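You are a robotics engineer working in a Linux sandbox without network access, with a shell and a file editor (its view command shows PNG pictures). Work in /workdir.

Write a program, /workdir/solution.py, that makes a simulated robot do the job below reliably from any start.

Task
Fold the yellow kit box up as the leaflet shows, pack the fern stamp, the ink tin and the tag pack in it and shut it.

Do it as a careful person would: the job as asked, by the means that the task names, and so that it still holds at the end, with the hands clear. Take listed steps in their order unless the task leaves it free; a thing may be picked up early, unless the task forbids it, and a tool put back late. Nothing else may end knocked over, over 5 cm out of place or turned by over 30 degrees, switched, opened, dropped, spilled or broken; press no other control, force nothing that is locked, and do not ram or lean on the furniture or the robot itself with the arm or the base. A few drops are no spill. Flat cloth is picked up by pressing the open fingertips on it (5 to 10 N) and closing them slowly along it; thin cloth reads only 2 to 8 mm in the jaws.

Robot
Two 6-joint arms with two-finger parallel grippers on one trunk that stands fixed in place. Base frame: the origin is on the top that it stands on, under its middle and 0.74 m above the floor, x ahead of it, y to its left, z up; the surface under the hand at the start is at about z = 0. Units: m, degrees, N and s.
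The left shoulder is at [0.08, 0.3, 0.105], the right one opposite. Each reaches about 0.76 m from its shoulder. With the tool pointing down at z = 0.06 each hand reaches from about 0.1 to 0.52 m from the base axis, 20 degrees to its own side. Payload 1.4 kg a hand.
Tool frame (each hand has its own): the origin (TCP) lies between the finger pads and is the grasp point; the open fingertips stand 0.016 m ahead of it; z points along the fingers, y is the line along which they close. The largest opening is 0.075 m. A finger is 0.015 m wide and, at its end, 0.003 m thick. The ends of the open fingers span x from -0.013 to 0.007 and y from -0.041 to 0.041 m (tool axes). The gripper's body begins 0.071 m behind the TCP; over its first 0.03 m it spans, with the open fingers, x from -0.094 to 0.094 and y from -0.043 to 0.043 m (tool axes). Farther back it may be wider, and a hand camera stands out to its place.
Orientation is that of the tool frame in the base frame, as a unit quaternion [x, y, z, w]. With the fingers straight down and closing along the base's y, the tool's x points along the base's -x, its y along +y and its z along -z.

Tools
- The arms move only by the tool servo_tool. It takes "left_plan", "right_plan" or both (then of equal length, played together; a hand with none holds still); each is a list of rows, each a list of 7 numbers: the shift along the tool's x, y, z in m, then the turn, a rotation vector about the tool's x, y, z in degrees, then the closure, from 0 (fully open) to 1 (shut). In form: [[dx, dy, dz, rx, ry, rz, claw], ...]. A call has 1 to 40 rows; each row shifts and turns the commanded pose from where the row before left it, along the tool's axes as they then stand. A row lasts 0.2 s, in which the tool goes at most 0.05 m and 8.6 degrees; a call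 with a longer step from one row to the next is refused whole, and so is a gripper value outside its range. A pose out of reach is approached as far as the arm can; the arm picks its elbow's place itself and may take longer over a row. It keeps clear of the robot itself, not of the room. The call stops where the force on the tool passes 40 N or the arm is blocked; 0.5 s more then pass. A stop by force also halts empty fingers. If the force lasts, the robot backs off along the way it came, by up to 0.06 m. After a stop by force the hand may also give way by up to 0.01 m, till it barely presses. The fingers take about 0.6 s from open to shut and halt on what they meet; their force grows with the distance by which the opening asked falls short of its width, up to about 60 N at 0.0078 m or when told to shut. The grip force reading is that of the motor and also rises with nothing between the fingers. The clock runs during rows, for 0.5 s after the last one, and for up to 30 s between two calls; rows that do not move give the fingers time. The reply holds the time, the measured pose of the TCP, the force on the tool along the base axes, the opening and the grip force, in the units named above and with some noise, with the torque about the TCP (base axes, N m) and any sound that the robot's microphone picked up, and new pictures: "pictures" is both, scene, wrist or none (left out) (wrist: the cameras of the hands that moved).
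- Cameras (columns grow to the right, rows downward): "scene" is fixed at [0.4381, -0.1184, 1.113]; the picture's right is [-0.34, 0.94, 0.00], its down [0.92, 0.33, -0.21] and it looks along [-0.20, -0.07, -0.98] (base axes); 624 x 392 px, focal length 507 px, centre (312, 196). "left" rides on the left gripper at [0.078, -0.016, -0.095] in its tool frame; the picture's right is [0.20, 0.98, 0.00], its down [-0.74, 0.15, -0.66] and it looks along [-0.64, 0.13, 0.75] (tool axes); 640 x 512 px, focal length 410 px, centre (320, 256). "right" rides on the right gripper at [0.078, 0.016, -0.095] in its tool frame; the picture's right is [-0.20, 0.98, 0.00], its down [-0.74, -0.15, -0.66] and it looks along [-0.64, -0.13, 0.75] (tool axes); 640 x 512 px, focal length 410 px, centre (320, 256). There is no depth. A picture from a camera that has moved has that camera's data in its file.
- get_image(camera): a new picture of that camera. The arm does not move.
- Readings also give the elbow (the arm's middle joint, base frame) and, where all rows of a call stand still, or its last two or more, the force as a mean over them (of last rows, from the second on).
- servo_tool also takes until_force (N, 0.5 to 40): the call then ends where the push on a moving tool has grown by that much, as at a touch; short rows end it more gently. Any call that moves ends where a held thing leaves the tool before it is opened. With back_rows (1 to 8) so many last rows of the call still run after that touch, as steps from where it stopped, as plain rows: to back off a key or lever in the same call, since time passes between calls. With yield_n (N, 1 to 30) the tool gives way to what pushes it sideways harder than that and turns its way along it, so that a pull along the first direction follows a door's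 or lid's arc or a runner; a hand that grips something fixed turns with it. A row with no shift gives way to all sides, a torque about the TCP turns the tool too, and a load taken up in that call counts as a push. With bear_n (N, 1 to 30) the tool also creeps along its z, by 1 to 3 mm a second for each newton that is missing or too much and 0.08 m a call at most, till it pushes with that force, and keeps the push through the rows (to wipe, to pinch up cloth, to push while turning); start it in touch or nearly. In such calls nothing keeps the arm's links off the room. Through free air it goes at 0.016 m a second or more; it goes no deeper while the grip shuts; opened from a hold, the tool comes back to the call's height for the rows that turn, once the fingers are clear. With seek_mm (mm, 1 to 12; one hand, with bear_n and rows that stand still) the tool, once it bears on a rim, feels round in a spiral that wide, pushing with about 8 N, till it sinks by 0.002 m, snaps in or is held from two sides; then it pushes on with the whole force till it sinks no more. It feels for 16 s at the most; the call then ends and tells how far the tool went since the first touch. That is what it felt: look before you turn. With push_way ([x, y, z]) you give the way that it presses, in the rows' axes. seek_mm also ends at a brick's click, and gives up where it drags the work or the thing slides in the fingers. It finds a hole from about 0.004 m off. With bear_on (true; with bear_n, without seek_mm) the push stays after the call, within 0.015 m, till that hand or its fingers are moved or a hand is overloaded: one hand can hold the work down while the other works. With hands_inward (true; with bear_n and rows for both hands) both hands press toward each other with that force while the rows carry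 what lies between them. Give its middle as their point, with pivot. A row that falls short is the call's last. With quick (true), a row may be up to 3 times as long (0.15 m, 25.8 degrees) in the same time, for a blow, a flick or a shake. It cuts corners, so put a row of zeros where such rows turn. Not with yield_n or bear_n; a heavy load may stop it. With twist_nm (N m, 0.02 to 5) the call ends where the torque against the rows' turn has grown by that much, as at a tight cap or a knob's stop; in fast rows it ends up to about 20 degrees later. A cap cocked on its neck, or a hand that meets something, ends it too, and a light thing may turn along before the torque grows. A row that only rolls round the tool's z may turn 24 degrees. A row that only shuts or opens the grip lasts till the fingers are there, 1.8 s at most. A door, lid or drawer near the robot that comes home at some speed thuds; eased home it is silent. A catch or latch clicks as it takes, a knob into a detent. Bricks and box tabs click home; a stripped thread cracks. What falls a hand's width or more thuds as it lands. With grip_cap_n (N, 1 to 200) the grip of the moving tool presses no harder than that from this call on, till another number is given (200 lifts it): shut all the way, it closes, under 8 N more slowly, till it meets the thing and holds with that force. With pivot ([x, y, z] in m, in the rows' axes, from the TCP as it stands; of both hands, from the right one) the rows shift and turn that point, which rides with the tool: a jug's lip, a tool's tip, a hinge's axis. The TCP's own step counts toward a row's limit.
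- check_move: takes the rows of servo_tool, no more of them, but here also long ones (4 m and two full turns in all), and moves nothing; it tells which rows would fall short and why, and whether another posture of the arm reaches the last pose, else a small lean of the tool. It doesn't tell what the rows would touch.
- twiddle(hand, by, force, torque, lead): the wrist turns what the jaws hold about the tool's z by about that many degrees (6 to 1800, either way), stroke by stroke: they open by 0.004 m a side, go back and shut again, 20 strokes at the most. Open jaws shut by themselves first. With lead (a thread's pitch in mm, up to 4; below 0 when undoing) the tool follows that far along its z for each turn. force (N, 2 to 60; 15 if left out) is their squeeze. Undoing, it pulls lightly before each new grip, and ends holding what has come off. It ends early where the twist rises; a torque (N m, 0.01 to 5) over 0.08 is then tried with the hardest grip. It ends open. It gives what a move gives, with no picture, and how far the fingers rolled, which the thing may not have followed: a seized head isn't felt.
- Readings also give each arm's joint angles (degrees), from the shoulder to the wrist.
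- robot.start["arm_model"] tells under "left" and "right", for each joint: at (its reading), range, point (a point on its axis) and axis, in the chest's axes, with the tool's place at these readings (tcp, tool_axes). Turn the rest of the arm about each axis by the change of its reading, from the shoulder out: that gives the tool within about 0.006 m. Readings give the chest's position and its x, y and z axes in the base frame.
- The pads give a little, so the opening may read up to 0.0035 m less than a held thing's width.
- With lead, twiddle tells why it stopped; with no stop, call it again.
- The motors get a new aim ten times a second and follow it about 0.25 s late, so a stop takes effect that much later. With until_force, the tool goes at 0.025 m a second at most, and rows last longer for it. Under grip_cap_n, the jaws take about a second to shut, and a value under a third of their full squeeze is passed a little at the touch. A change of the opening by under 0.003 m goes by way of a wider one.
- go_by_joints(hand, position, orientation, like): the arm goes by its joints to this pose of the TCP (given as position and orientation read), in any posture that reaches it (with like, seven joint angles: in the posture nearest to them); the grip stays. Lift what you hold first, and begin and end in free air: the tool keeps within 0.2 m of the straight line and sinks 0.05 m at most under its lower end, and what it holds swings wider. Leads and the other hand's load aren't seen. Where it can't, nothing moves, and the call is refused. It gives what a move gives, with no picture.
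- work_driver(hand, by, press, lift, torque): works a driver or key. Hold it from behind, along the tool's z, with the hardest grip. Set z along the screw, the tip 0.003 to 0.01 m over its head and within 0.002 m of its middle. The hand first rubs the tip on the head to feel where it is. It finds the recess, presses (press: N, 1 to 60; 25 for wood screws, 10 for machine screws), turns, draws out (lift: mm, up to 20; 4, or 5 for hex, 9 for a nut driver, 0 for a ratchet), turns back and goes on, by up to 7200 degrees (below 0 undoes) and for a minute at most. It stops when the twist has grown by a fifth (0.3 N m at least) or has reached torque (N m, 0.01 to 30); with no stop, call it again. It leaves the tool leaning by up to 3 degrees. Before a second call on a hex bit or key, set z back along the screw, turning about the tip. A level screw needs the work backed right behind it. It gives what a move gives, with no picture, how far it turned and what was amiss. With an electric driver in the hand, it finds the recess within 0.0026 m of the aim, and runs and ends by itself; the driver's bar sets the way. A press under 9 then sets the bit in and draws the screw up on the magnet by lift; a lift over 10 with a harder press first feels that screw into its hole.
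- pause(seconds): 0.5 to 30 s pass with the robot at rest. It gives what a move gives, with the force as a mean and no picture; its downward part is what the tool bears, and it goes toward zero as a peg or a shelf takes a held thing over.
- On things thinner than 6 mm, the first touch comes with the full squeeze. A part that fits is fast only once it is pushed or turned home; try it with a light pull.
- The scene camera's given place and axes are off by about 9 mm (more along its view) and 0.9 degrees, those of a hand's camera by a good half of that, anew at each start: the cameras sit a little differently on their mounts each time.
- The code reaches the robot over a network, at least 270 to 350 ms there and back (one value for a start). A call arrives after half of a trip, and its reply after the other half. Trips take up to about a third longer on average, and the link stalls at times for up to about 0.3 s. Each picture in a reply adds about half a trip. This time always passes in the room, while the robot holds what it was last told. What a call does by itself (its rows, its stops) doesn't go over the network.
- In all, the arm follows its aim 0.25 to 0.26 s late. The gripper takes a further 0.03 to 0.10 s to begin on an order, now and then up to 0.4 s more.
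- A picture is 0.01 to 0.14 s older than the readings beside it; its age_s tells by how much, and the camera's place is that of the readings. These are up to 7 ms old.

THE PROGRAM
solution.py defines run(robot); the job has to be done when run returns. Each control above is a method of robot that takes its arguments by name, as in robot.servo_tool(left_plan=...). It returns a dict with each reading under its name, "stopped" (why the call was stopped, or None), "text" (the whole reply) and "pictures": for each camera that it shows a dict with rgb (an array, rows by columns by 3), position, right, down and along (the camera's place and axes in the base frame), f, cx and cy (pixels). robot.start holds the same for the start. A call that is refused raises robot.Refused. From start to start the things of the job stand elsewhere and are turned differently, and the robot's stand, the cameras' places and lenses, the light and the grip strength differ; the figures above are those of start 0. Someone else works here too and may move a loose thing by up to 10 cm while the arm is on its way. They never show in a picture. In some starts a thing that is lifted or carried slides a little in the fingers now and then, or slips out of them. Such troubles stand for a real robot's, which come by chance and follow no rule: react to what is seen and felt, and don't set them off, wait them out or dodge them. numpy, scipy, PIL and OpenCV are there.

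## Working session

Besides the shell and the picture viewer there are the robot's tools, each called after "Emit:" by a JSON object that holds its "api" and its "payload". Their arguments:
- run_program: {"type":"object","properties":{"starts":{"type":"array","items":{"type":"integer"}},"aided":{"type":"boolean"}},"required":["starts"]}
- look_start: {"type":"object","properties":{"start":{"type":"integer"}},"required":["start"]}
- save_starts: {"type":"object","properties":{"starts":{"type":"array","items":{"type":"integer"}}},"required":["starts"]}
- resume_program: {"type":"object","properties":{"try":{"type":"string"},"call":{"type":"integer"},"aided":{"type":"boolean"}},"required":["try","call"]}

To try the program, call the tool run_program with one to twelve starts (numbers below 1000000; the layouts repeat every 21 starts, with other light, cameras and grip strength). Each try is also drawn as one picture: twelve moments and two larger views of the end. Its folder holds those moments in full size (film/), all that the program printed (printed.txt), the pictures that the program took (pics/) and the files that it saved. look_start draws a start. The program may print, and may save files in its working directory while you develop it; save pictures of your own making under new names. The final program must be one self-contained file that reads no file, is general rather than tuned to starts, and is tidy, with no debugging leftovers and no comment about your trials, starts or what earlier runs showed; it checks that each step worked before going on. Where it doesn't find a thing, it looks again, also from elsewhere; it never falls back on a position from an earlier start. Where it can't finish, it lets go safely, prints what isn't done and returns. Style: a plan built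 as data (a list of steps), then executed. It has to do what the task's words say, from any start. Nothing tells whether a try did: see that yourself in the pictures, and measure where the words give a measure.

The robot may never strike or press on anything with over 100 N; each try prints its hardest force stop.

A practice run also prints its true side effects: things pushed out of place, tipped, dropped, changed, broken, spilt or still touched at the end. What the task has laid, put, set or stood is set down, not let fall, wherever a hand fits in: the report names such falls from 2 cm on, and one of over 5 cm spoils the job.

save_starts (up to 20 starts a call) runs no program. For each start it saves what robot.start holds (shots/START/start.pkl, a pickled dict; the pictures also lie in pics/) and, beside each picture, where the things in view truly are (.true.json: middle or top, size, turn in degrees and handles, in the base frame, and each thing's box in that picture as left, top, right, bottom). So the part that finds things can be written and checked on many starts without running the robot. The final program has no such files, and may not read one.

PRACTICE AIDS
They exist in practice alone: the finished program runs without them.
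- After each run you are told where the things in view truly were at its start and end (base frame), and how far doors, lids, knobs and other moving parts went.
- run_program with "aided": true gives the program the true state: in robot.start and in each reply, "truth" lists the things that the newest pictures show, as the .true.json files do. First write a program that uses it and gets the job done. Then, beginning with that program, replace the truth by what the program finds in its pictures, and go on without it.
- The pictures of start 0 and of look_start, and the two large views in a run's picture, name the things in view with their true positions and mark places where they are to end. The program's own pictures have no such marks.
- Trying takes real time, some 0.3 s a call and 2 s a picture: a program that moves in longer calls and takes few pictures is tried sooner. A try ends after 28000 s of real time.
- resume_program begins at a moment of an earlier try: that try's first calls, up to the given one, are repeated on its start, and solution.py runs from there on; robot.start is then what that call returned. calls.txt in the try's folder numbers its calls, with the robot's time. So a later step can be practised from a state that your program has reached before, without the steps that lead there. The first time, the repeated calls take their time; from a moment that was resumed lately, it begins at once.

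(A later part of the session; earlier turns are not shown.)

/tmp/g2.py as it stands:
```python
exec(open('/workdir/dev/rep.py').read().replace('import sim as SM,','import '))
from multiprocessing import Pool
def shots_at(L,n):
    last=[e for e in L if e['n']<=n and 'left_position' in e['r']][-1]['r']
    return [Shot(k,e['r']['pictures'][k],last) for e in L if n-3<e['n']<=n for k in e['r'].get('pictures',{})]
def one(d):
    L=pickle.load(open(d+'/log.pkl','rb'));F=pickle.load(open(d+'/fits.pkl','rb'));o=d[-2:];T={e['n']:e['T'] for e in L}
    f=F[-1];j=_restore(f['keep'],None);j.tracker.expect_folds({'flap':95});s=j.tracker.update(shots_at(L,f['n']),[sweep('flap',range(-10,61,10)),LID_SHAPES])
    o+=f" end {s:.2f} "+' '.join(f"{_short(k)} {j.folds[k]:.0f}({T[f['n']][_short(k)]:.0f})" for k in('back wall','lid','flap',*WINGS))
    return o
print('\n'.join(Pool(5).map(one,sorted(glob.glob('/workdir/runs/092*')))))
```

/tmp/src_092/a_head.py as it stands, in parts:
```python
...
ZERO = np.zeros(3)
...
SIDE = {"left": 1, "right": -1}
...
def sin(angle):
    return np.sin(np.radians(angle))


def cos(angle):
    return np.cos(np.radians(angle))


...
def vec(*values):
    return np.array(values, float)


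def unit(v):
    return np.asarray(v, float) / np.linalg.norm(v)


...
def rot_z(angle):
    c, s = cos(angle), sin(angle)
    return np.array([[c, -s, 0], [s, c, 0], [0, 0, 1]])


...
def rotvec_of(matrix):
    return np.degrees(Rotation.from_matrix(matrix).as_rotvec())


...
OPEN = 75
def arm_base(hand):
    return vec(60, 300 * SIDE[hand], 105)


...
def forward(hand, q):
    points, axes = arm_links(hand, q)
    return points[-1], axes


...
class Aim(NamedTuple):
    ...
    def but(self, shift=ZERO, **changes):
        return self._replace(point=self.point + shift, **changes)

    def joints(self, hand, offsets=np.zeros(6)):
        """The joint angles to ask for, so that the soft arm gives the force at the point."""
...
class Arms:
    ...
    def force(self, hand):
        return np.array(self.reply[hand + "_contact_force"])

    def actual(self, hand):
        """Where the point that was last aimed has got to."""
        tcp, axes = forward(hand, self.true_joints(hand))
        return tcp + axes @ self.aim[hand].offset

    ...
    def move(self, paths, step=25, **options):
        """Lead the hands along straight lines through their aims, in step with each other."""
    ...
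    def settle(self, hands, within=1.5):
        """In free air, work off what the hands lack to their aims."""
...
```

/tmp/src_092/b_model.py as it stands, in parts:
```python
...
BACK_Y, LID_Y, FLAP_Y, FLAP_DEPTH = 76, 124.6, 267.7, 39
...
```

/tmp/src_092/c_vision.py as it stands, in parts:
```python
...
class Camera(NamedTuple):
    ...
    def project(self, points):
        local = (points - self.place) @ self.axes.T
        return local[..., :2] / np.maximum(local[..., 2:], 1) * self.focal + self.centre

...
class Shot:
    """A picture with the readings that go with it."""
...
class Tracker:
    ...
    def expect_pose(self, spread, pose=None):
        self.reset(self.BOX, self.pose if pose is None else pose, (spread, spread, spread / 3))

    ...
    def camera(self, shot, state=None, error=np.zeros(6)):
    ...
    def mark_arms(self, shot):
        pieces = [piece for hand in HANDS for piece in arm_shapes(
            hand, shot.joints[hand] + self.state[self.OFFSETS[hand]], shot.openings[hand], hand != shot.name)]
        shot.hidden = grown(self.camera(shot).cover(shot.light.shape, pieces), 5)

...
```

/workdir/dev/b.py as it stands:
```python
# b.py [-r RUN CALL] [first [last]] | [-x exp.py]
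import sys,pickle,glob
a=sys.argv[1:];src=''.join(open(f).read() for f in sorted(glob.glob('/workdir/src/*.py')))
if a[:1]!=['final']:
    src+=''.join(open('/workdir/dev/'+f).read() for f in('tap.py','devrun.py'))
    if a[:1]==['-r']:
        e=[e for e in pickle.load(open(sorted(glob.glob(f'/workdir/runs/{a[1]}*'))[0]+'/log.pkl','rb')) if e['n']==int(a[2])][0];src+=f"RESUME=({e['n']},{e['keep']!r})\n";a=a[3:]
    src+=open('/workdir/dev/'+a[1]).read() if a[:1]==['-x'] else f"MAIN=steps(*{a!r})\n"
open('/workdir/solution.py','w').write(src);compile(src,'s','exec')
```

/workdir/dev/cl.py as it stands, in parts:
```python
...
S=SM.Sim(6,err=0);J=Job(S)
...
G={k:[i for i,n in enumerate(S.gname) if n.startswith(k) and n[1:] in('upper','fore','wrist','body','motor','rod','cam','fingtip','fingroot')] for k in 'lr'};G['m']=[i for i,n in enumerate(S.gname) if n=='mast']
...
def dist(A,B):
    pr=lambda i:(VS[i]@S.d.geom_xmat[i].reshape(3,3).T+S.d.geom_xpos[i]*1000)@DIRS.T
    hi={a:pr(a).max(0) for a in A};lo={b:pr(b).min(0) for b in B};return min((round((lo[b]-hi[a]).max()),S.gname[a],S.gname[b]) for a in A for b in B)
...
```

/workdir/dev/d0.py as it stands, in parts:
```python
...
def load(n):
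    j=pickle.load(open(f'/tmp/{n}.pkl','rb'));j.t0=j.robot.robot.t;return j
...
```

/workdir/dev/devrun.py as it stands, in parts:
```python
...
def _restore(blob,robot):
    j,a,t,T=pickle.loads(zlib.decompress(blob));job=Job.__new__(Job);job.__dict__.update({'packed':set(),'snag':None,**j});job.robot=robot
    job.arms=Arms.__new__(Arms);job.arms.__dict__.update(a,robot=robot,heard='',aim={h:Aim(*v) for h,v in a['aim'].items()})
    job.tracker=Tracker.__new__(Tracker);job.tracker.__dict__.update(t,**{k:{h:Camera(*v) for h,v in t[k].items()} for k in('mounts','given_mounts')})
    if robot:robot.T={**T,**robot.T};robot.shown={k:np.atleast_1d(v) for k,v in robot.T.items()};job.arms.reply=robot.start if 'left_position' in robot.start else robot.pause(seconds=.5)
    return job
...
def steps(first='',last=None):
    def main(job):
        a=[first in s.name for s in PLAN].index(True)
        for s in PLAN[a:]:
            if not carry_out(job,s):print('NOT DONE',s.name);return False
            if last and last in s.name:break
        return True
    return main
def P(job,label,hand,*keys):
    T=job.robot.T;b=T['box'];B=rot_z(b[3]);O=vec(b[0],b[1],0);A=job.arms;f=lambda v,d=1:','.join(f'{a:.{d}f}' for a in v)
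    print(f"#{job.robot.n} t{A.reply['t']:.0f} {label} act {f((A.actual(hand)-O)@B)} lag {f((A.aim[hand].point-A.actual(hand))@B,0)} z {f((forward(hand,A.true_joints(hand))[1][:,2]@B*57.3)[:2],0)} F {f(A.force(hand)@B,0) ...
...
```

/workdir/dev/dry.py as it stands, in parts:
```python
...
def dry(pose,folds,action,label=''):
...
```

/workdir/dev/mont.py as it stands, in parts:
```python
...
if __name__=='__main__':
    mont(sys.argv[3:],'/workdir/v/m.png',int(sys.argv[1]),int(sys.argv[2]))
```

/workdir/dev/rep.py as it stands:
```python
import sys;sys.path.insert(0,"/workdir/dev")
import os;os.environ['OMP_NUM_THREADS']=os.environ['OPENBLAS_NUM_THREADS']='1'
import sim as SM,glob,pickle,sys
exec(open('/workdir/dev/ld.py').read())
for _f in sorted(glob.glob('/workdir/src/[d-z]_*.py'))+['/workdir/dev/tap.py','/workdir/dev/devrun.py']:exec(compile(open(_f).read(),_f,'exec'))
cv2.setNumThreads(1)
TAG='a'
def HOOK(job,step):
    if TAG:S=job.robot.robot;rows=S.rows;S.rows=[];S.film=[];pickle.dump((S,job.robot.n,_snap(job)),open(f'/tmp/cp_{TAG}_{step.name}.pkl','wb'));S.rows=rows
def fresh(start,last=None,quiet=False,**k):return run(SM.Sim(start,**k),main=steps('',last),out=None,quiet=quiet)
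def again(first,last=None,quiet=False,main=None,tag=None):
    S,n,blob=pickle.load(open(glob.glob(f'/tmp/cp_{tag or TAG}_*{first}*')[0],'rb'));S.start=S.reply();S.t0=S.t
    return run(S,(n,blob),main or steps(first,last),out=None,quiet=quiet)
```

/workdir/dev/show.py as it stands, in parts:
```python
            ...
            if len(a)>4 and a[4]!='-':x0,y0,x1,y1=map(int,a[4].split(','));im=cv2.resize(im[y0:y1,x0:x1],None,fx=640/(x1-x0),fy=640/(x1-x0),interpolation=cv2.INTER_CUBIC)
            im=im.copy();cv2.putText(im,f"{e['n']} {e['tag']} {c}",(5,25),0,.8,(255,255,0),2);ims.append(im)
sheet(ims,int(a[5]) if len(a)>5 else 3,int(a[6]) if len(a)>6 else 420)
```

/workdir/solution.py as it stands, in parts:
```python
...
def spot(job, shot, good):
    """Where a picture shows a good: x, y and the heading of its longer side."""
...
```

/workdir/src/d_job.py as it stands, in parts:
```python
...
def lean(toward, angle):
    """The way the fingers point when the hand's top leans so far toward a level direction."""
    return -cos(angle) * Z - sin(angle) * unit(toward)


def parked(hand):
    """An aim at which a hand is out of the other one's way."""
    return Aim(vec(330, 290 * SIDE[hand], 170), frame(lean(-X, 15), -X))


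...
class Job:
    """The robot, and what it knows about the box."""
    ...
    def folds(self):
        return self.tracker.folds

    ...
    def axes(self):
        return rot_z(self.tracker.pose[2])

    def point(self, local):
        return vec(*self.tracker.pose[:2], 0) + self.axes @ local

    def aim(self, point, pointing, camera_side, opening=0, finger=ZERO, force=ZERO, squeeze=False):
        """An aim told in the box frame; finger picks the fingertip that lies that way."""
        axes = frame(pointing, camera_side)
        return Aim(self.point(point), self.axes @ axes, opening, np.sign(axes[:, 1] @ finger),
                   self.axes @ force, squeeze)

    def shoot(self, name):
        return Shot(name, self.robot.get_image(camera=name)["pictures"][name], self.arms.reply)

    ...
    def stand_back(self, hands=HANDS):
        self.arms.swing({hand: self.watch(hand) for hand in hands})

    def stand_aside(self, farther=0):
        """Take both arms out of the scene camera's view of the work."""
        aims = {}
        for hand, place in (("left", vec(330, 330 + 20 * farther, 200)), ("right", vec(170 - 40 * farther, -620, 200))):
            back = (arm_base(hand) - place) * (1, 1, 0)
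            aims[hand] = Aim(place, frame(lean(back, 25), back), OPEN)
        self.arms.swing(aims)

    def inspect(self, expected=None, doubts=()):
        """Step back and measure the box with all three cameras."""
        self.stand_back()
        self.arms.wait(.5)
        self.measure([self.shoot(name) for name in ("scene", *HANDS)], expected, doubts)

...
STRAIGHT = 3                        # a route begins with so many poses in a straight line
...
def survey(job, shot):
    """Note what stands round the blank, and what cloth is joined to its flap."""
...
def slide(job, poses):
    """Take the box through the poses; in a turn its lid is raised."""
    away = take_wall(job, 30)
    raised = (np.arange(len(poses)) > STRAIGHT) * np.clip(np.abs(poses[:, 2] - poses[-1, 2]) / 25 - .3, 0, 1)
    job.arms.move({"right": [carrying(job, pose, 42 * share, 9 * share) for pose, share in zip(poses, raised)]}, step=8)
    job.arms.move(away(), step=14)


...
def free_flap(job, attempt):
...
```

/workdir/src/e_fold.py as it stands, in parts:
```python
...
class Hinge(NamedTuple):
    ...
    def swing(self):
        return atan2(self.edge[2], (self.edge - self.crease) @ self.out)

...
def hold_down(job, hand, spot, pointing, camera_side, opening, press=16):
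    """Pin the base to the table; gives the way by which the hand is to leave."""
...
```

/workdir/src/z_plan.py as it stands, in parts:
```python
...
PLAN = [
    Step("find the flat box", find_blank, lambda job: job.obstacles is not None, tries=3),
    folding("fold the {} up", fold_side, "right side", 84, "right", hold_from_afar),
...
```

```bash
cd /workdir; cat > /tmp/g4.py <<'E'
exec(open('/tmp/g2.py').read().split('def one')[0])
rows=[]
for d in sys.argv[1:]:
    L=pickle.load(open('/workdir/runs/'+d+'/log.pkl','rb'));ims=[];last=None
    for e in L:
        if 'left_position' in e['r']:last=e['r']
        for k,p in (e['r'].get('pictures') or {}).items():
            if not(k=='left' and e['tag'] in('find_blank','inspect') or e['tag']=='tug'):continue
            j=_restore(e['keep'],None);s=Shot(k,p,last)
            if e['T'].get('LS',0)>20:continue
            cam=j.tracker.camera(s);z=125 if e['tag']=='tug' and j.arms.aim['right'].point[2]>100 else 10
            c=cam.project(np.array([j.point((0,300,z))]))[0].astype(int);r=int(130*cam.f/np.linalg.norm(cam.place-j.point((0,300,0)))) if hasattr(cam,'f') else (70 if k=='scene' else 190)
            im=p['rgb'][:,:,::-1].astype('f4');im=(np.clip(im/np.percentile(im,99.5),0,1)**.7*250).astype('u1');c=np.clip(c,0,(639,511))
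            im=cv2.resize(np.pad(im,((400,400),(400,400),(0,0)))[c[1]+400-r:c[1]+400+r,c[0]+400-r:c[0]+400+r],(300,300),interpolation=cv2.INTER_CUBIC);cv2.putText(im,f"{e['n']} {e['tag']}",(5,15),0,.5,(255,255,0),1);ims.append(im)
    ims=ims[2:12];ims+=[ims[0]*0]*(10-len(ims));rows+=[np.hstack(ims[:5]),np.hstack(ims[5:])]
cv2.imwrite('/workdir/v/m.png',np.vstack(rows))
E
python3 /tmp/g4.py 085_start5 085_start8
```

```text
(no output)
```

View /workdir/v/m.png

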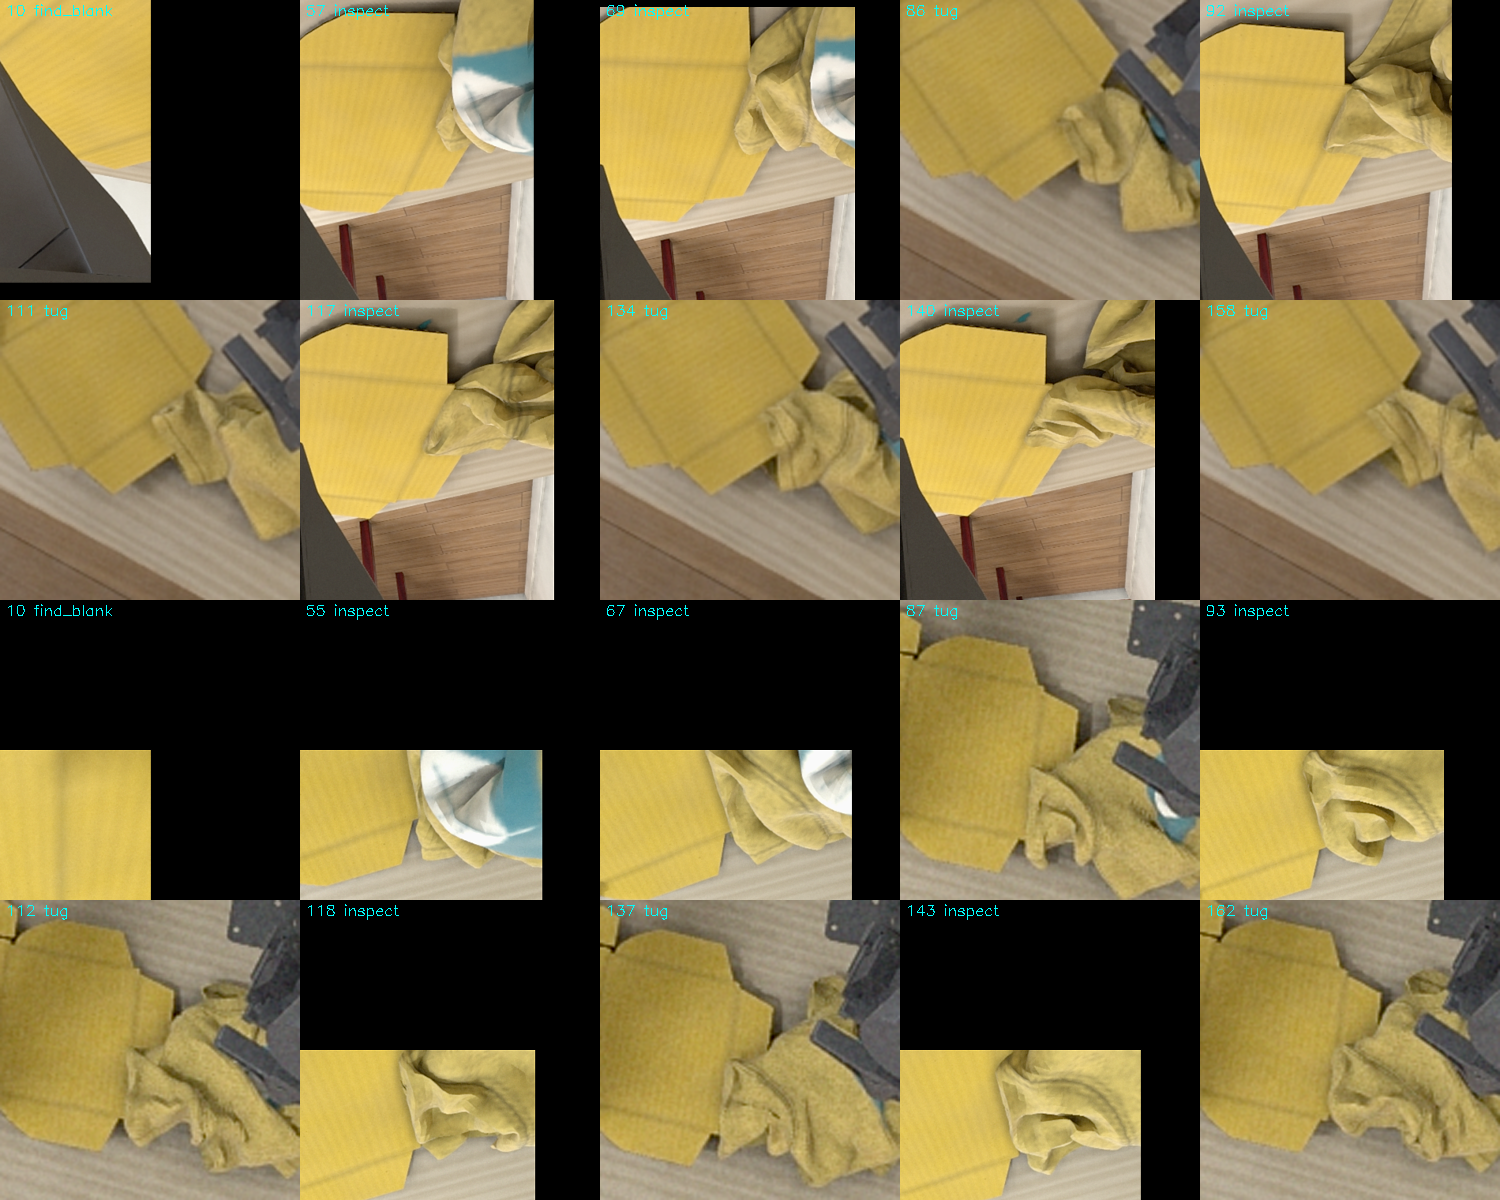

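```bash
cd /workdir; for f in dev/e1[0-8].py; do echo "--- $f $(wc -l <$f)"; grep -E "^def |^#" $f | cut -c1-120; done; for d in runs/06[5-9]* runs/07* runs/08[0-5]*; do [ -f $d/out.txt ] && echo "$(basename $d) $(grep -c . $d/out.txt)"; done | tr '\n' ';'; grep "^== " runs/085_start5/out.txt runs/085_start8/out.txt; cat dev/e17.py | cut -c1-220 | head -50
```

```text
--- dev/e10.py 13
def MAIN(job):
--- dev/e11.py 5
def MAIN(job):
--- dev/e12.py 6
def MAIN(job):
--- dev/e13.py 18
def MAIN(job):
--- dev/e14.py 21
def MAIN(job):
--- dev/e15.py 21
def MAIN(job):
--- dev/e16.py 8
def MAIN(job):
--- dev/e17.py 3
def MAIN(job):
--- dev/e18.py 31
def peel(job,most=11,rd=30,ld=-45,lr=90,fx=-15,sx=None):
def MAIN(job):
065_start7 24;066_start7 26;067_start7 23;068_start7 19;069_start7 11;070_start7 20;071_start0 220;071_start1 71;071_start16 218;071_start5 73;071_start8 71;071_start9 74;072_start5 22;072_start8 24;072_start9 43;073_start1 40;073_start12 42;073_start8 29;073_start9 39;074_start9 37;075_start0 235;075_start1 50;075_start10 210;075_start12 224;075_start19 208;075_start2 238;075_start3 294;075_start4 232;075_start5 53;075_start6 196;075_start8 67;075_start9 267;076_start10 24;077_start10 72;078_start10 21;079_start10 41;080_start10 25;081_start10 24;082_start10 39;083_start10 23;084_start5 18;085_start1 50;085_start11 263;085_start13 270;085_start15 272;085_start16 262;085_start17 280;085_start18 251;085_start20 255;085_start5 80;085_start7 236;085_start8 85;085_start9 62;runs/085_start5/out.txt:== @0 find the flat box [0m]
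runs/085_start5/out.txt:== @21 fold the right side up [1m]
runs/085_start5/out.txt:== @58 free the flap from the cloth [4m]
runs/085_start5/out.txt:== @167 end t=398.1
runs/085_start8/out.txt:== @0 find the flat box [0m]
runs/085_start8/out.txt:== @21 fold the right side up [1m]
runs/085_start8/out.txt:== @56 free the flap from the cloth [4m]
runs/085_start8/out.txt:== @171 end t=398.9
TRIES=1;LIMIT=200
def MAIN(job):
    stepwise2(job,'BW','L','LLW','RLW',pics=('scene',));steps('tuck','tuck')(job)
```

```bash
cd /workdir; cat dev/e18.py | cut -c1-240; cut -c1-150 runs/084_start5/out.txt; cat dev/e14.py | cut -c1-200;  ./t 085_start8 "free the flap" | head -24
```

```text
def peel(job,most=11,rd=30,ld=-45,lr=90,fx=-15,sx=None):
    arms=job.arms
    cloth = (job.snag - job.point(ZERO)) @ job.axes
    corner = vec(65, FLAP_Y + FLAP_DEPTH, 0)
    if (np.linalg.norm(cloth - corner, axis=1) < 24).sum() < 12:
        corner[0] = -65
    if sx:corner[0]=65*sx
    s=np.sign(corner[0]);hl=unit(job.axes.T @ (arm_base('left') - job.point(corner)) * (1, 1, 0))
    pinch = job.aim(corner + (5*s, 18, 3), -Z, rot_z(lr)@hl, OPEN)
    arms.swing({"left": pinch.but(150 * Z)});arms.move({'left':pinch.but(70*Z)});arms.settle(['left'],3);job.shoot('left')
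    arms.move({"left": [pinch.but(10 * Z), pinch.but(force=-4 * Z), pinch.but(force=-4 * Z, opening=0)]},grip_cap_n=200)
    P(job,'pinch','left','L','LF')
    def out(h,f=0):return job.aim(corner+(12*s,14,h),lean(rot_z(ld)@hl,25),rot_z(lr)@hl,0,force=f*Z)
    arms.move({'left':out(22)})
    spot=vec(fx*s,corner[1]-11,0)
    home = rot_z(rd)@job.axes.T @ (arm_base('right') - job.point(spot)) * (1, 1, 0)
    pointing=lean(home,41)
    def above(height, force=0):
        return job.aim(spot+(CARD + min(height, 20))*Z - pointing * max(0, height - 20), pointing, home, 0, force=-force * Z)
    arms.swing({'right':above(110).but(40*Z)});arms.move({'right':[above(60),above(16)]})
    arms.settle(['right'],2.5)
    arms.move({'right':[above(4),above(0,22)]});P(job,'press','right','L','LF');job.shoot('right')
    f=0
    for h in range(34,220,12):
        arms.move({'left':out(h,f)})
        f=max(0,-arms.force('left')[2]);P(job,f'{h}','left','L','LF')
        if f>most:break
    job.shoot('right');job.shoot('left')
def MAIN(job):
    job.robot.quiet=True
    peel(job)
#79 t162 pinch act -67.0,295.9,7.2 lag 8,4,-4 z -2,-1 F -1,1,15 w9.5 g55 box 284,-33,-20 L=-1.5 LF=-2.8
t recent call last):
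  File "solution.py", line 2042, in run
    try:(main or steps())(job)
        ~~~~~~~~~~~~~~~~~^^^^^
  File "solution.py", line 2119, in MAIN
    peel(job)
    ~~~~^^^^^
  File "solution.py", line 2110, in peel
    arms.move({'right':[above(4),above(0,22)]});P(job,'press','right','L','LF');job.shoot('right')
    ~~~~~~~~~^^^^^^^^^^^^^^^^^^^^^^^^^^^^^^^^^^
  File "solution.py", line 254, in move
    self._play(rows, last, options)
    ~~~~~~~~~~^^^^^^^^^^^^^^^^^^^^^
  File "solution.py", line 318, in _play
    raise Failure(stop)
<run_path>.Failure: stopped in row 8 (right hand): the arm was blocked (hand on something outside); the commanded pose is now the measured one

== @85 end t=178.9
def MAIN(job):
    if not steps('find','right side')(job):return
    A=job.arms;edge=FLAP_Y+FLAP_DEPTH;B=job.axes
    rows, columns = np.nonzero(job.obstacles)
    x, y, _ = ((np.c_[GRID_X[rows], GRID_Y[columns], 0 * rows] - job.point(ZERO)) @ job.axes).T
    t=(np.abs(x)<80)&(y>FLAP_Y)&(y<edge+18);x0=np.median(x[t]);print('touch',t.sum(),x0)
    g=job.aim((x0,edge+20,3),lean(Y,16),Y+.2*X,OPEN)
    flare = 90 - job.folds["right side"];middle = SIDE_X + 30 * sin(flare)
    def astride(height, opening, x=SIDE_X):return job.aim((x, 0, height), lean(-Y,20), -Y, opening)
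    A.swing({'left':g.but(150*Z),'right': astride(110, 44, middle)});job.glance('right');A.move({'right': astride(62, 44, middle)}, grip_cap_n=200);A.settle(['right'], 3)
    A.move({'right': [astride(8, 44, middle), astride(8, 20, middle)] + [astride(8, 0)] * 3}, step=14)
    A.move({'left':[g.but(10*Z),g.but(force=-8*Z),g.but(force=-8*Z,opening=0),g.but(4*Z,opening=0)]},step=22)
    job.robot.quiet=True;r=A.aim['right'];l=A.aim['left'];r0=A.actual('right');l0=A.actual('left');u=B@Y;back=0;peak=0
    f=lambda v:','.join(f'{a:.0f}' for a in v)
    for i in range(1,11):
        A.move({'left':l.but(35*i*u),'right':r.but(-back*u)},step=20)
        back+=(A.actual('right')-r0)@u;T=job.robot.T;ten=A.force('right')@u
        job.shoot('left');job.shoot('scene')
        print(job.robot.n,'L',f((A.actual('left')-l0)@B),'F',f(A.force('left')@B),f"w{A.opening('left'):.0f}",'R',f((A.actual('right')-r0)@B),'F',f(A.force('right')@B),f"w{A.opening('right'):.0f} back
        peak=max(peak,ten)
        if (peak>5 and ten<peak/2) or ten>28 or (A.actual('left')-l0)@u>170:break
== @56 free the flap from the cloth [4m]
   @59 see1 0.86 -3.9,-1.6,-0.2
#61 take_wall rF0,0,0 w2
#62 slide rF0,0,0 w2  box=240,-161,5,4,1 BW=-1
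#63 slide rF0,1,-1 w44  box=240,-160,2,4,0 BW=1
   @68 see3 0.90 -4.2,-2.3,-0.9 BW~-1 L~2 RS~88
   @74 see1 0.83 -4.1,-0.9,-0.6
#79 take_wall rF0,0,1 w2  box=246,-160,2,4,0
#80 tug lF-2,-1,6 w4  LF=-3
#81 tug lF1,-11,0 w4 rF-1,10,0 w2  box=253,-36,107,3,19 BW=-6 L=-5 LF=-8
#82 tug rF-3,20,0 w2  box=269,-68,108,3,19 LF=-12
#83 tug rF-6,29,0 w2  box=283,-97,99,0,26 BW=-8 LF=-15
#85 tug lF1,-7,0 w3 rF1,8,0 w2  box=241,-121,36,1,14 BW=-10 FW=5 LF=-2
#86 tug lF0,0,0 w75  box=247,-153,26,1,9 BW=-4 FW=1
#88 tug rF0,1,4 w2  box=244,-160,8,2,5 FW=5
#89 tug rF2,0,1 w44  box=245,-159,2,2,0 BW=1 FW=1
tug 1 parted False
#90 stand_back lF-1,0,0 w0 rF0,0,1 w0  L=1
   @94 see3 0.86 -5.0,-1.7,-0.9 BW~-0 L~3 RS~88
   @100 see1 0.84 -4.6,-0.5,-0.6
#103 take_wall rF1,1,0 w2
#104 tug lF-1,1,4 w5  LF=-6
#105 tug lF2,-6,-1 w5 rF-3,6,0 w2  box=249,-56,91,6,25 BW=-1 L=0
#106 tug rF-2,14,1 w2  box=266,-84,90,6,27 LF=-4
```

```bash
cd /workdir; cat /tmp/r2.py | cut -c1-260; cat dev/dry.py | cut -c1-260; grep -n "@.*see\|== " runs/085_start5/out.txt | sed -n '8,20p'
```

```text
exec(open('/workdir/dev/dry.py').read())
F={'right side':90,'left side':90,'left wing':62,'right wing':62,'flap':92,'back wall':42,'lid':2}
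for p in((305,-50,-90),(305,-105,-90),(275,-50,-90),(250,-50,-90),(330,-50,-90)):
    dry(p,F,lambda j:tuck_wings(j,0));dry(p,{**F,'back wall':90,'lid':56},lambda j:shut_lid(j,0),'  shut')
# kinematic dry run: dry(pose,folds,fn)
exec(open('/workdir/dev/cl.py').read())
def dry(pose,folds,action,label=''):
    job=Job(S);A=job.arms;T=job.tracker;T.expect_pose(1,vec(*pose));T.expect_folds(folds);W={};job.room_to_left=400
    job.glance=lambda *a,**k:None;A.settle=lambda *a,**k:None;A.wait=lambda s:None;A.actual=lambda h:A.aim[h].point;A.opening=lambda h:5
    def insp(expected=None,doubts=(),**k):job.stand_back();T.expect_folds(expected or {})
    job.inspect=insp
    def play(rows,goals,options):
        tag=[f.function for f in inspect.stack(0)[1:] if f.function not in('move','swing')][0];A.aim.update(goals)
        def note(k,v,lim,txt=''):
            if v<min(lim,W.get((tag,k),(999,))[0]):W[tag,k]=(round(v),txt)
        for h,g in goals.items():note('lean'+h[0],-np.linalg.norm(rotvec_of(forward(h,g.but(force=ZERO).joints(h))[1].T@g.axes)),-2)
        n=max(map(len,rows.values()))
        for i in sorted({*range(n-1,-1,-max(2,n//6))}):
            for h in HANDS:
                if h in rows:A.joints[h]=rows[h][i][0];A.jaws[h]=rows[h][i][1]
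                q=A.aim[h].but(force=ZERO).joints(h) if np.linalg.norm(A.aim[h].force)>4 else A.joints[h]
                S.d.qpos[S.qa[h]]=np.radians(q-SM.Q0);S.d.qpos[S.fa[h]]=A.jaws[h]/2000
                p,R=forward(h,q);c=p+R@(98,-16*SIDE[h],-105)
                if c[2]<220:note('cam'+h[0],np.linalg.norm((c-arm_base(h))[:2]),112)
            mujoco.mj_kinematics(S.m,S.d);d=dist(G['l'],G['r']);note('arms',d[0],42,d[1]+'-'+d[2]);d=dist(G['l']+G['r'],G['m']);note('mast',d[0],42,d[1])
    for h in HANDS:A.aim[h]=job.watch(h);A.joints[h]=A.aim[h].joints(h)
    A._play=play
    try:action(job)
    except Failure as e:print('FAIL',e)
    print(label,pose,'; '.join(f'{a} {b} {v[0]} {v[1]}' for (a,b),v in W.items()))
11:   @35 see1 0.86 2.0,-8.5,-0.3 RS~10
15:   @43 see1 0.81 2.4,-9.7,-0.5 RS~23
22:   @58 see3 0.86 3.9,-4.6,-0.9 RS~92 RFE~-36 RBE~-35
23:== @58 free the flap from the cloth [4m]
24:   @61 see1 0.85 3.5,-7.5,-1.0
27:   @70 see3 0.88 3.1,-5.2,-1.4 BW~-1 L~2 RS~91
28:   @76 see1 0.79 3.4,-4.6,-1.2
40:   @93 see3 0.88 4.2,-5.1,-1.3 BW~-0 L~3 RS~91
41:   @99 see1 0.79 4.4,-5.5,-1.5
53:   @118 see3 0.89 2.5,-5.9,-1.3 BW~-0 L~2 RS~90
54:   @124 see1 0.84 2.8,-5.4,-1.4
65:   @141 see3 0.89 2.5,-6.6,-1.0 BW~0 L~3 RS~91
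66:   @147 see1 0.81 3.3,-5.8,-1.0
```

```bash
cd /workdir; cat > dev/e21.py <<'E'
LIMIT=40
def comb(job, side, pin=(40,215), spot=(52,282), opening=56, most=15, up=22, show=True):
    arms = job.arms
    place = vec(-side * pin[0], pin[1], 0)
    home = job.axes.T @ (arm_base("right") - job.point(place)) * (1, 1, 0)
    line = job.axes @ (side * cos(12) * X + sin(12) * Y)
    camera_side = Y + .4 * X if side > 0 else Y - .6 * X
    pinch = job.aim((side * spot[0], spot[1], 3), lean(Y, 8), camera_side, opening)
    arms.swing({"left": pinch.but(150 * Z + 50 * line)})
    away = hold_down(job, "right", place[:2], lean(home, np.interp(np.linalg.norm(home), (400, 540), (24, 32))), home, 0, 28)
    arms.move({"left": pinch.but(80 * Z)}, grip_cap_n=200)
    arms.settle(["left"], 3)
    if show: job.shoot('left')
    arms.move({"left": [pinch.but(10 * Z), pinch.but(force=-3 * Z), pinch.but(force=-3 * Z, opening=0)]})
    held, pinned, tension = arms.aim["right"], arms.actual("right"), 0
    if show: P(job,'pin','right');P(job,'pinch','left','L','LF')
    with suppress(Failure):
        for distance in range(30, 250, 30):
            arms.move({"left": pinch.but(distance * line + up * Z, opening=0),
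                       "right": held.but(force=held.force - tension / 2 * line)})
            tension = max(0, -arms.force("left") @ line)
            slid = (arms.actual("right") - pinned) @ line
            if show:
                P(job,f'{distance} T{tension:.0f} slid {slid:.0f}','left','L','LF')
                if distance%60==0:job.shoot('right')
            if tension > most or slid > 25 or distance > 140 and tension < 2:
                break
    if show: job.shoot('right');job.shoot('left')
    last = arms.aim["left"]
    heap = last.but(job.heap - last.point + (0, -45, 50))
    arms.move({"left": [last.but(-40*line), last.but(-40*line+30 * Z)], "right": held})
    arms.move(away)
    job.stand_back(["right"])
    arms.move({"left": [heap, *[heap.but(opening=OPEN)] * 2, heap.but(130 * Z, opening=OPEN)]})
def MAIN(job):
    if job.obstacles is None:
        if not steps('find','right side')(job):return
        free_flap(job,0)
    job.robot.quiet=True
    for k in range(2):
        if job.snag is None:print('FREE');break
        cloth = (job.snag - job.point(ZERO)) @ job.axes
        side = 1 if (np.linalg.norm(cloth - vec(65, FLAP_Y + FLAP_DEPTH, 0), axis=1) < 24).sum() >= 12 else -1
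        far = np.linalg.norm((job.point(vec(-40*side,215,0))-arm_base('right'))[:2]) - 490
        print('== @',job.robot.n,'comb',side,round(far))
        job.arms.swing({"left": parked("left")})
        if far > 15:
            slide(job, np.linspace(job.tracker.pose, job.tracker.pose - far*job.axes[:,1], STRAIGHT + 1));job.inspect()
        comb(job,side)
        job.inspect({name: job.folds[name] for name in ("right side", "back wall", "lid")})
        job.stand_aside();shot = job.shoot("scene");job.tracker.mark_arms(shot);survey(job, shot)
        print('shirt',job.robot.T['t-shirt'].round())
    print('snag',job.snag is not None)
E
cat > /tmp/r5.py <<'E'
exec(open('/workdir/dev/dry.py').read());exec(open('/workdir/dev/e21.py').read())
F={'right side':90}
def go(j,s):j.heap=vec(250,234,0);j.arms.force=lambda h:-5*s*j.axes[:,0];comb(j,s,show=False)
for p,s in(((240,-160,4),1),((250,-125,-20),-1),((250,-165,0),1),((230,-160,20),1),((270,-195,15),-1),((240,-160,4),-1)):dry(p,F,lambda j:go(j,s),str(s))
E
python3 /tmp/r5.py
```

```text
1 (240, -160, 4) hold_down camr 91 ; hold_down arms 15 lfingroot-rwrist; comb arms -29 lfingroot-rbody; stand_back camr 106 ; comb leanl -3 
-1 (250, -125, -20) hold_down arms 21 lfingroot-rbody; comb arms -27 lfingroot-rbody; comb caml 82 ; stand_back caml 82 ; comb leanl -6 
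1 (250, -165, 0) hold_down arms 15 lfingroot-rwrist; comb arms -29 lfingroot-rbody; stand_back camr 109 ; comb leanl -4 
1 (230, -160, 20) hold_down camr 74 ; hold_down arms 16 lfingroot-rwrist; hold_down mast 31 rbody; comb arms -27 lfingroot-rbody; comb mast 17 rbody; stand_back camr 63 
-1 (270, -195, 15) hold_down arms 13 lwrist-rfore; comb arms -25 lwrist-rfore; comb mast -40 lwrist; stand_back mast -28 lfingroot; stand_back camr 107 ; comb caml 79 
-1 (240, -160, 4) hold_down arms 15 lfingroot-rbody; comb arms -30 lfingroot-rbody; comb caml 61 ; comb mast 36 lbody; stand_back mast 36 lwrist; comb leanl -3 
```

```bash
cd /workdir; cat > /tmp/r6.py <<'E'
exec(open('/workdir/dev/dry.py').read())
import itertools
job=Job(S)
def setq(h,a,jaw):
    q=a.joints(h);dev=np.linalg.norm(rotvec_of(forward(h,q)[1].T@a.axes));S.d.qpos[S.qa[h]]=np.radians(q-SM.Q0);S.d.qpos[S.fa[h]]=jaw/2000
    p,R=forward(h,q);return min(np.linalg.norm((p+R@(98,-16*SIDE[h],-105)-arm_base(h))[:2])-75,45-8*dev)
for pose,side in(((240,-160,4),1),((250,-125,-20),-1)):
    job.tracker.expect_pose(1,vec(*pose));res=[];line=job.axes@(side*cos(12)*X+sin(12)*Y);rng=np.random.default_rng(0)
    for _ in range(2500):
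        px,py=rng.choice([20,40]),rng.choice([195,215]);rd,rl,rc=rng.choice(range(-150,-29,20)),rng.choice([10,20,30]),rng.choice(range(-210,31,20))
        ld,ll,lc=rng.choice(range(0,181,30)),rng.choice([0,10,20]),rng.choice(range(0,181,15))
        try:
            a=job.aim((-side*px,py,3),lean(rot_z(rd)@X,rl),rot_z(rc)@X);m=setq('right',a,0)
            give=np.linalg.norm(forward('right',a.but(force=-20*Z).joints('right'))[0]-a.tcp)
            g=job.aim((side*52,282,3),lean(rot_z(ld)@X,ll),rot_z(lc)@X,56)
            if abs(g.axes[2,1])>.06 or m<25:continue
            for k,w in((g,56),(g.but(80*Z),56),(g.but(150*line+22*Z),0)):
                m=min(m,setq('left',k,w));mujoco.mj_kinematics(S.m,S.d);m=min(m,dist(G['l'],G['r'])[0],dist(G['l']+G['r'],G['m'])[0])
            res.append((round(min(m,36)-give/4),round(m),round(give),*map(int,(px,py,rd,rl,rc,ld,ll,lc))))
        except Failure:pass
    print(side,'score clear give px py | rdir rlean rcam | ldir llean lcam');[print(r) for r in sorted(res)[::-1][:8]]
E
time python3 /tmp/r6.py
```

```text
1 score clear give px py | rdir rlean rcam | ldir llean lcam
(21, 37, 62, 40, 195, -150, 10, -30, 150, 0, 105)
(20, 44, 64, 40, 195, -150, 20, -70, 180, 0, 120)
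(18, 45, 72, 40, 195, -90, 10, -10, 180, 0, 150)
(18, 45, 72, 40, 195, -90, 10, -10, 30, 0, 150)
(18, 45, 72, 40, 195, -130, 20, -70, 60, 0, 135)
(18, 43, 73, 40, 195, -110, 10, -10, 120, 0, 135)
(18, 41, 74, 40, 215, -90, 10, -10, 60, 0, 150)
(18, 40, 72, 40, 195, -90, 10, -10, 150, 10, 165)
-1 score clear give px py | rdir rlean rcam | ldir llean lcam
(19, 45, 69, 40, 195, -30, 30, -90, 180, 0, 60)
(19, 43, 68, 40, 195, -30, 20, -130, 180, 0, 75)
(18, 45, 73, 40, 215, -30, 30, -90, 0, 0, 60)
(18, 38, 71, 40, 215, -50, 20, -110, 60, 0, 45)
(17, 45, 77, 20, 195, -50, 30, -130, 0, 0, 45)
(17, 45, 76, 40, 195, -30, 30, -130, 150, 0, 45)
(17, 45, 74, 40, 195, -50, 30, -90, 150, 0, 45)
(17, 45, 74, 20, 195, -30, 30, -130, 60, 0, 45)
real	0m25.216s
user	0m25.081s
sys	0m0.068s
```

```bash
cd /workdir; python3 - <<'E'
s=open('dev/e21.py').read()
a=s.index('    place = vec(-side');b=s.index('    arms.move({"left": pinch.but(80')
s=s[:a]+'''    out = side * X
    line, apart = job.axes @ unit(out + .2 * Y), Y - .7 * out
    pinch = job.aim((side * spot[0], spot[1], 3), -Z, apart, opening)
    arms.swing({"left": pinch.but(150 * Z + job.axes @ (60 * Y))})
    away = hold_down(job, "right", (-side * pin[0], pin[1]), lean(-out - .6 * Y, 20), -apart, 0, 27)
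'''+s[b:]
s=s.replace('pin=(40,215)','pin=(40,200)').replace('vec(-40*side,215,0)','vec(-40*side,200,0)').replace('- 490','- 480')
open('dev/e21.py','w').write(s)
E
python3 /tmp/r5.py; python3 dev/b.py -x e21.py
```

```text
1 (240, -160, 4) hold_down mast 22 rfore; comb mast 22 rfore; comb leanl -7 
-1 (250, -125, -20) comb leanl -9 ; hold_down leanr -6 ; comb leanr -6 
1 (250, -165, 0) hold_down mast 41 rfore; comb leanl -11 ; comb mast 41 rfore
1 (230, -160, 20) comb leanl -7 ; hold_down mast -22 rwrist; comb mast -34 rbody
-1 (270, -195, 15) hold_down leanr -6 ; comb mast -46 lbody; comb arms 28 lwrist-rfore; comb leanr -6 ; stand_back mast 0 lbody; comb leanl -8 ; comb caml 100 
-1 (240, -160, 4) comb leanl -8 ; hold_down leanr -6 ; comb caml 68 ; comb mast 1 lwrist; comb leanr -6 ; stand_back caml 84 ; stand_back mast 36 lbody
```

```bash
cd /workdir; sed -i 's/pin=(40,200)/pin=(34,200)/; s/lean(-out - .6 \* Y, 20)/lean(-out - .6 * Y, 16 - 4 * side)/' dev/e21.py; python3 /tmp/r5.py | head -3; python3 dev/b.py -x e21.py
```

```text
1 (240, -160, 4) comb arms 34 lfingroot-rbody; comb leanl -7 
-1 (250, -125, -20) comb leanl -9 ; hold_down leanr -6 ; comb leanr -6 
1 (250, -165, 0) comb arms 34 lfingroot-rbody; comb leanl -11 
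```

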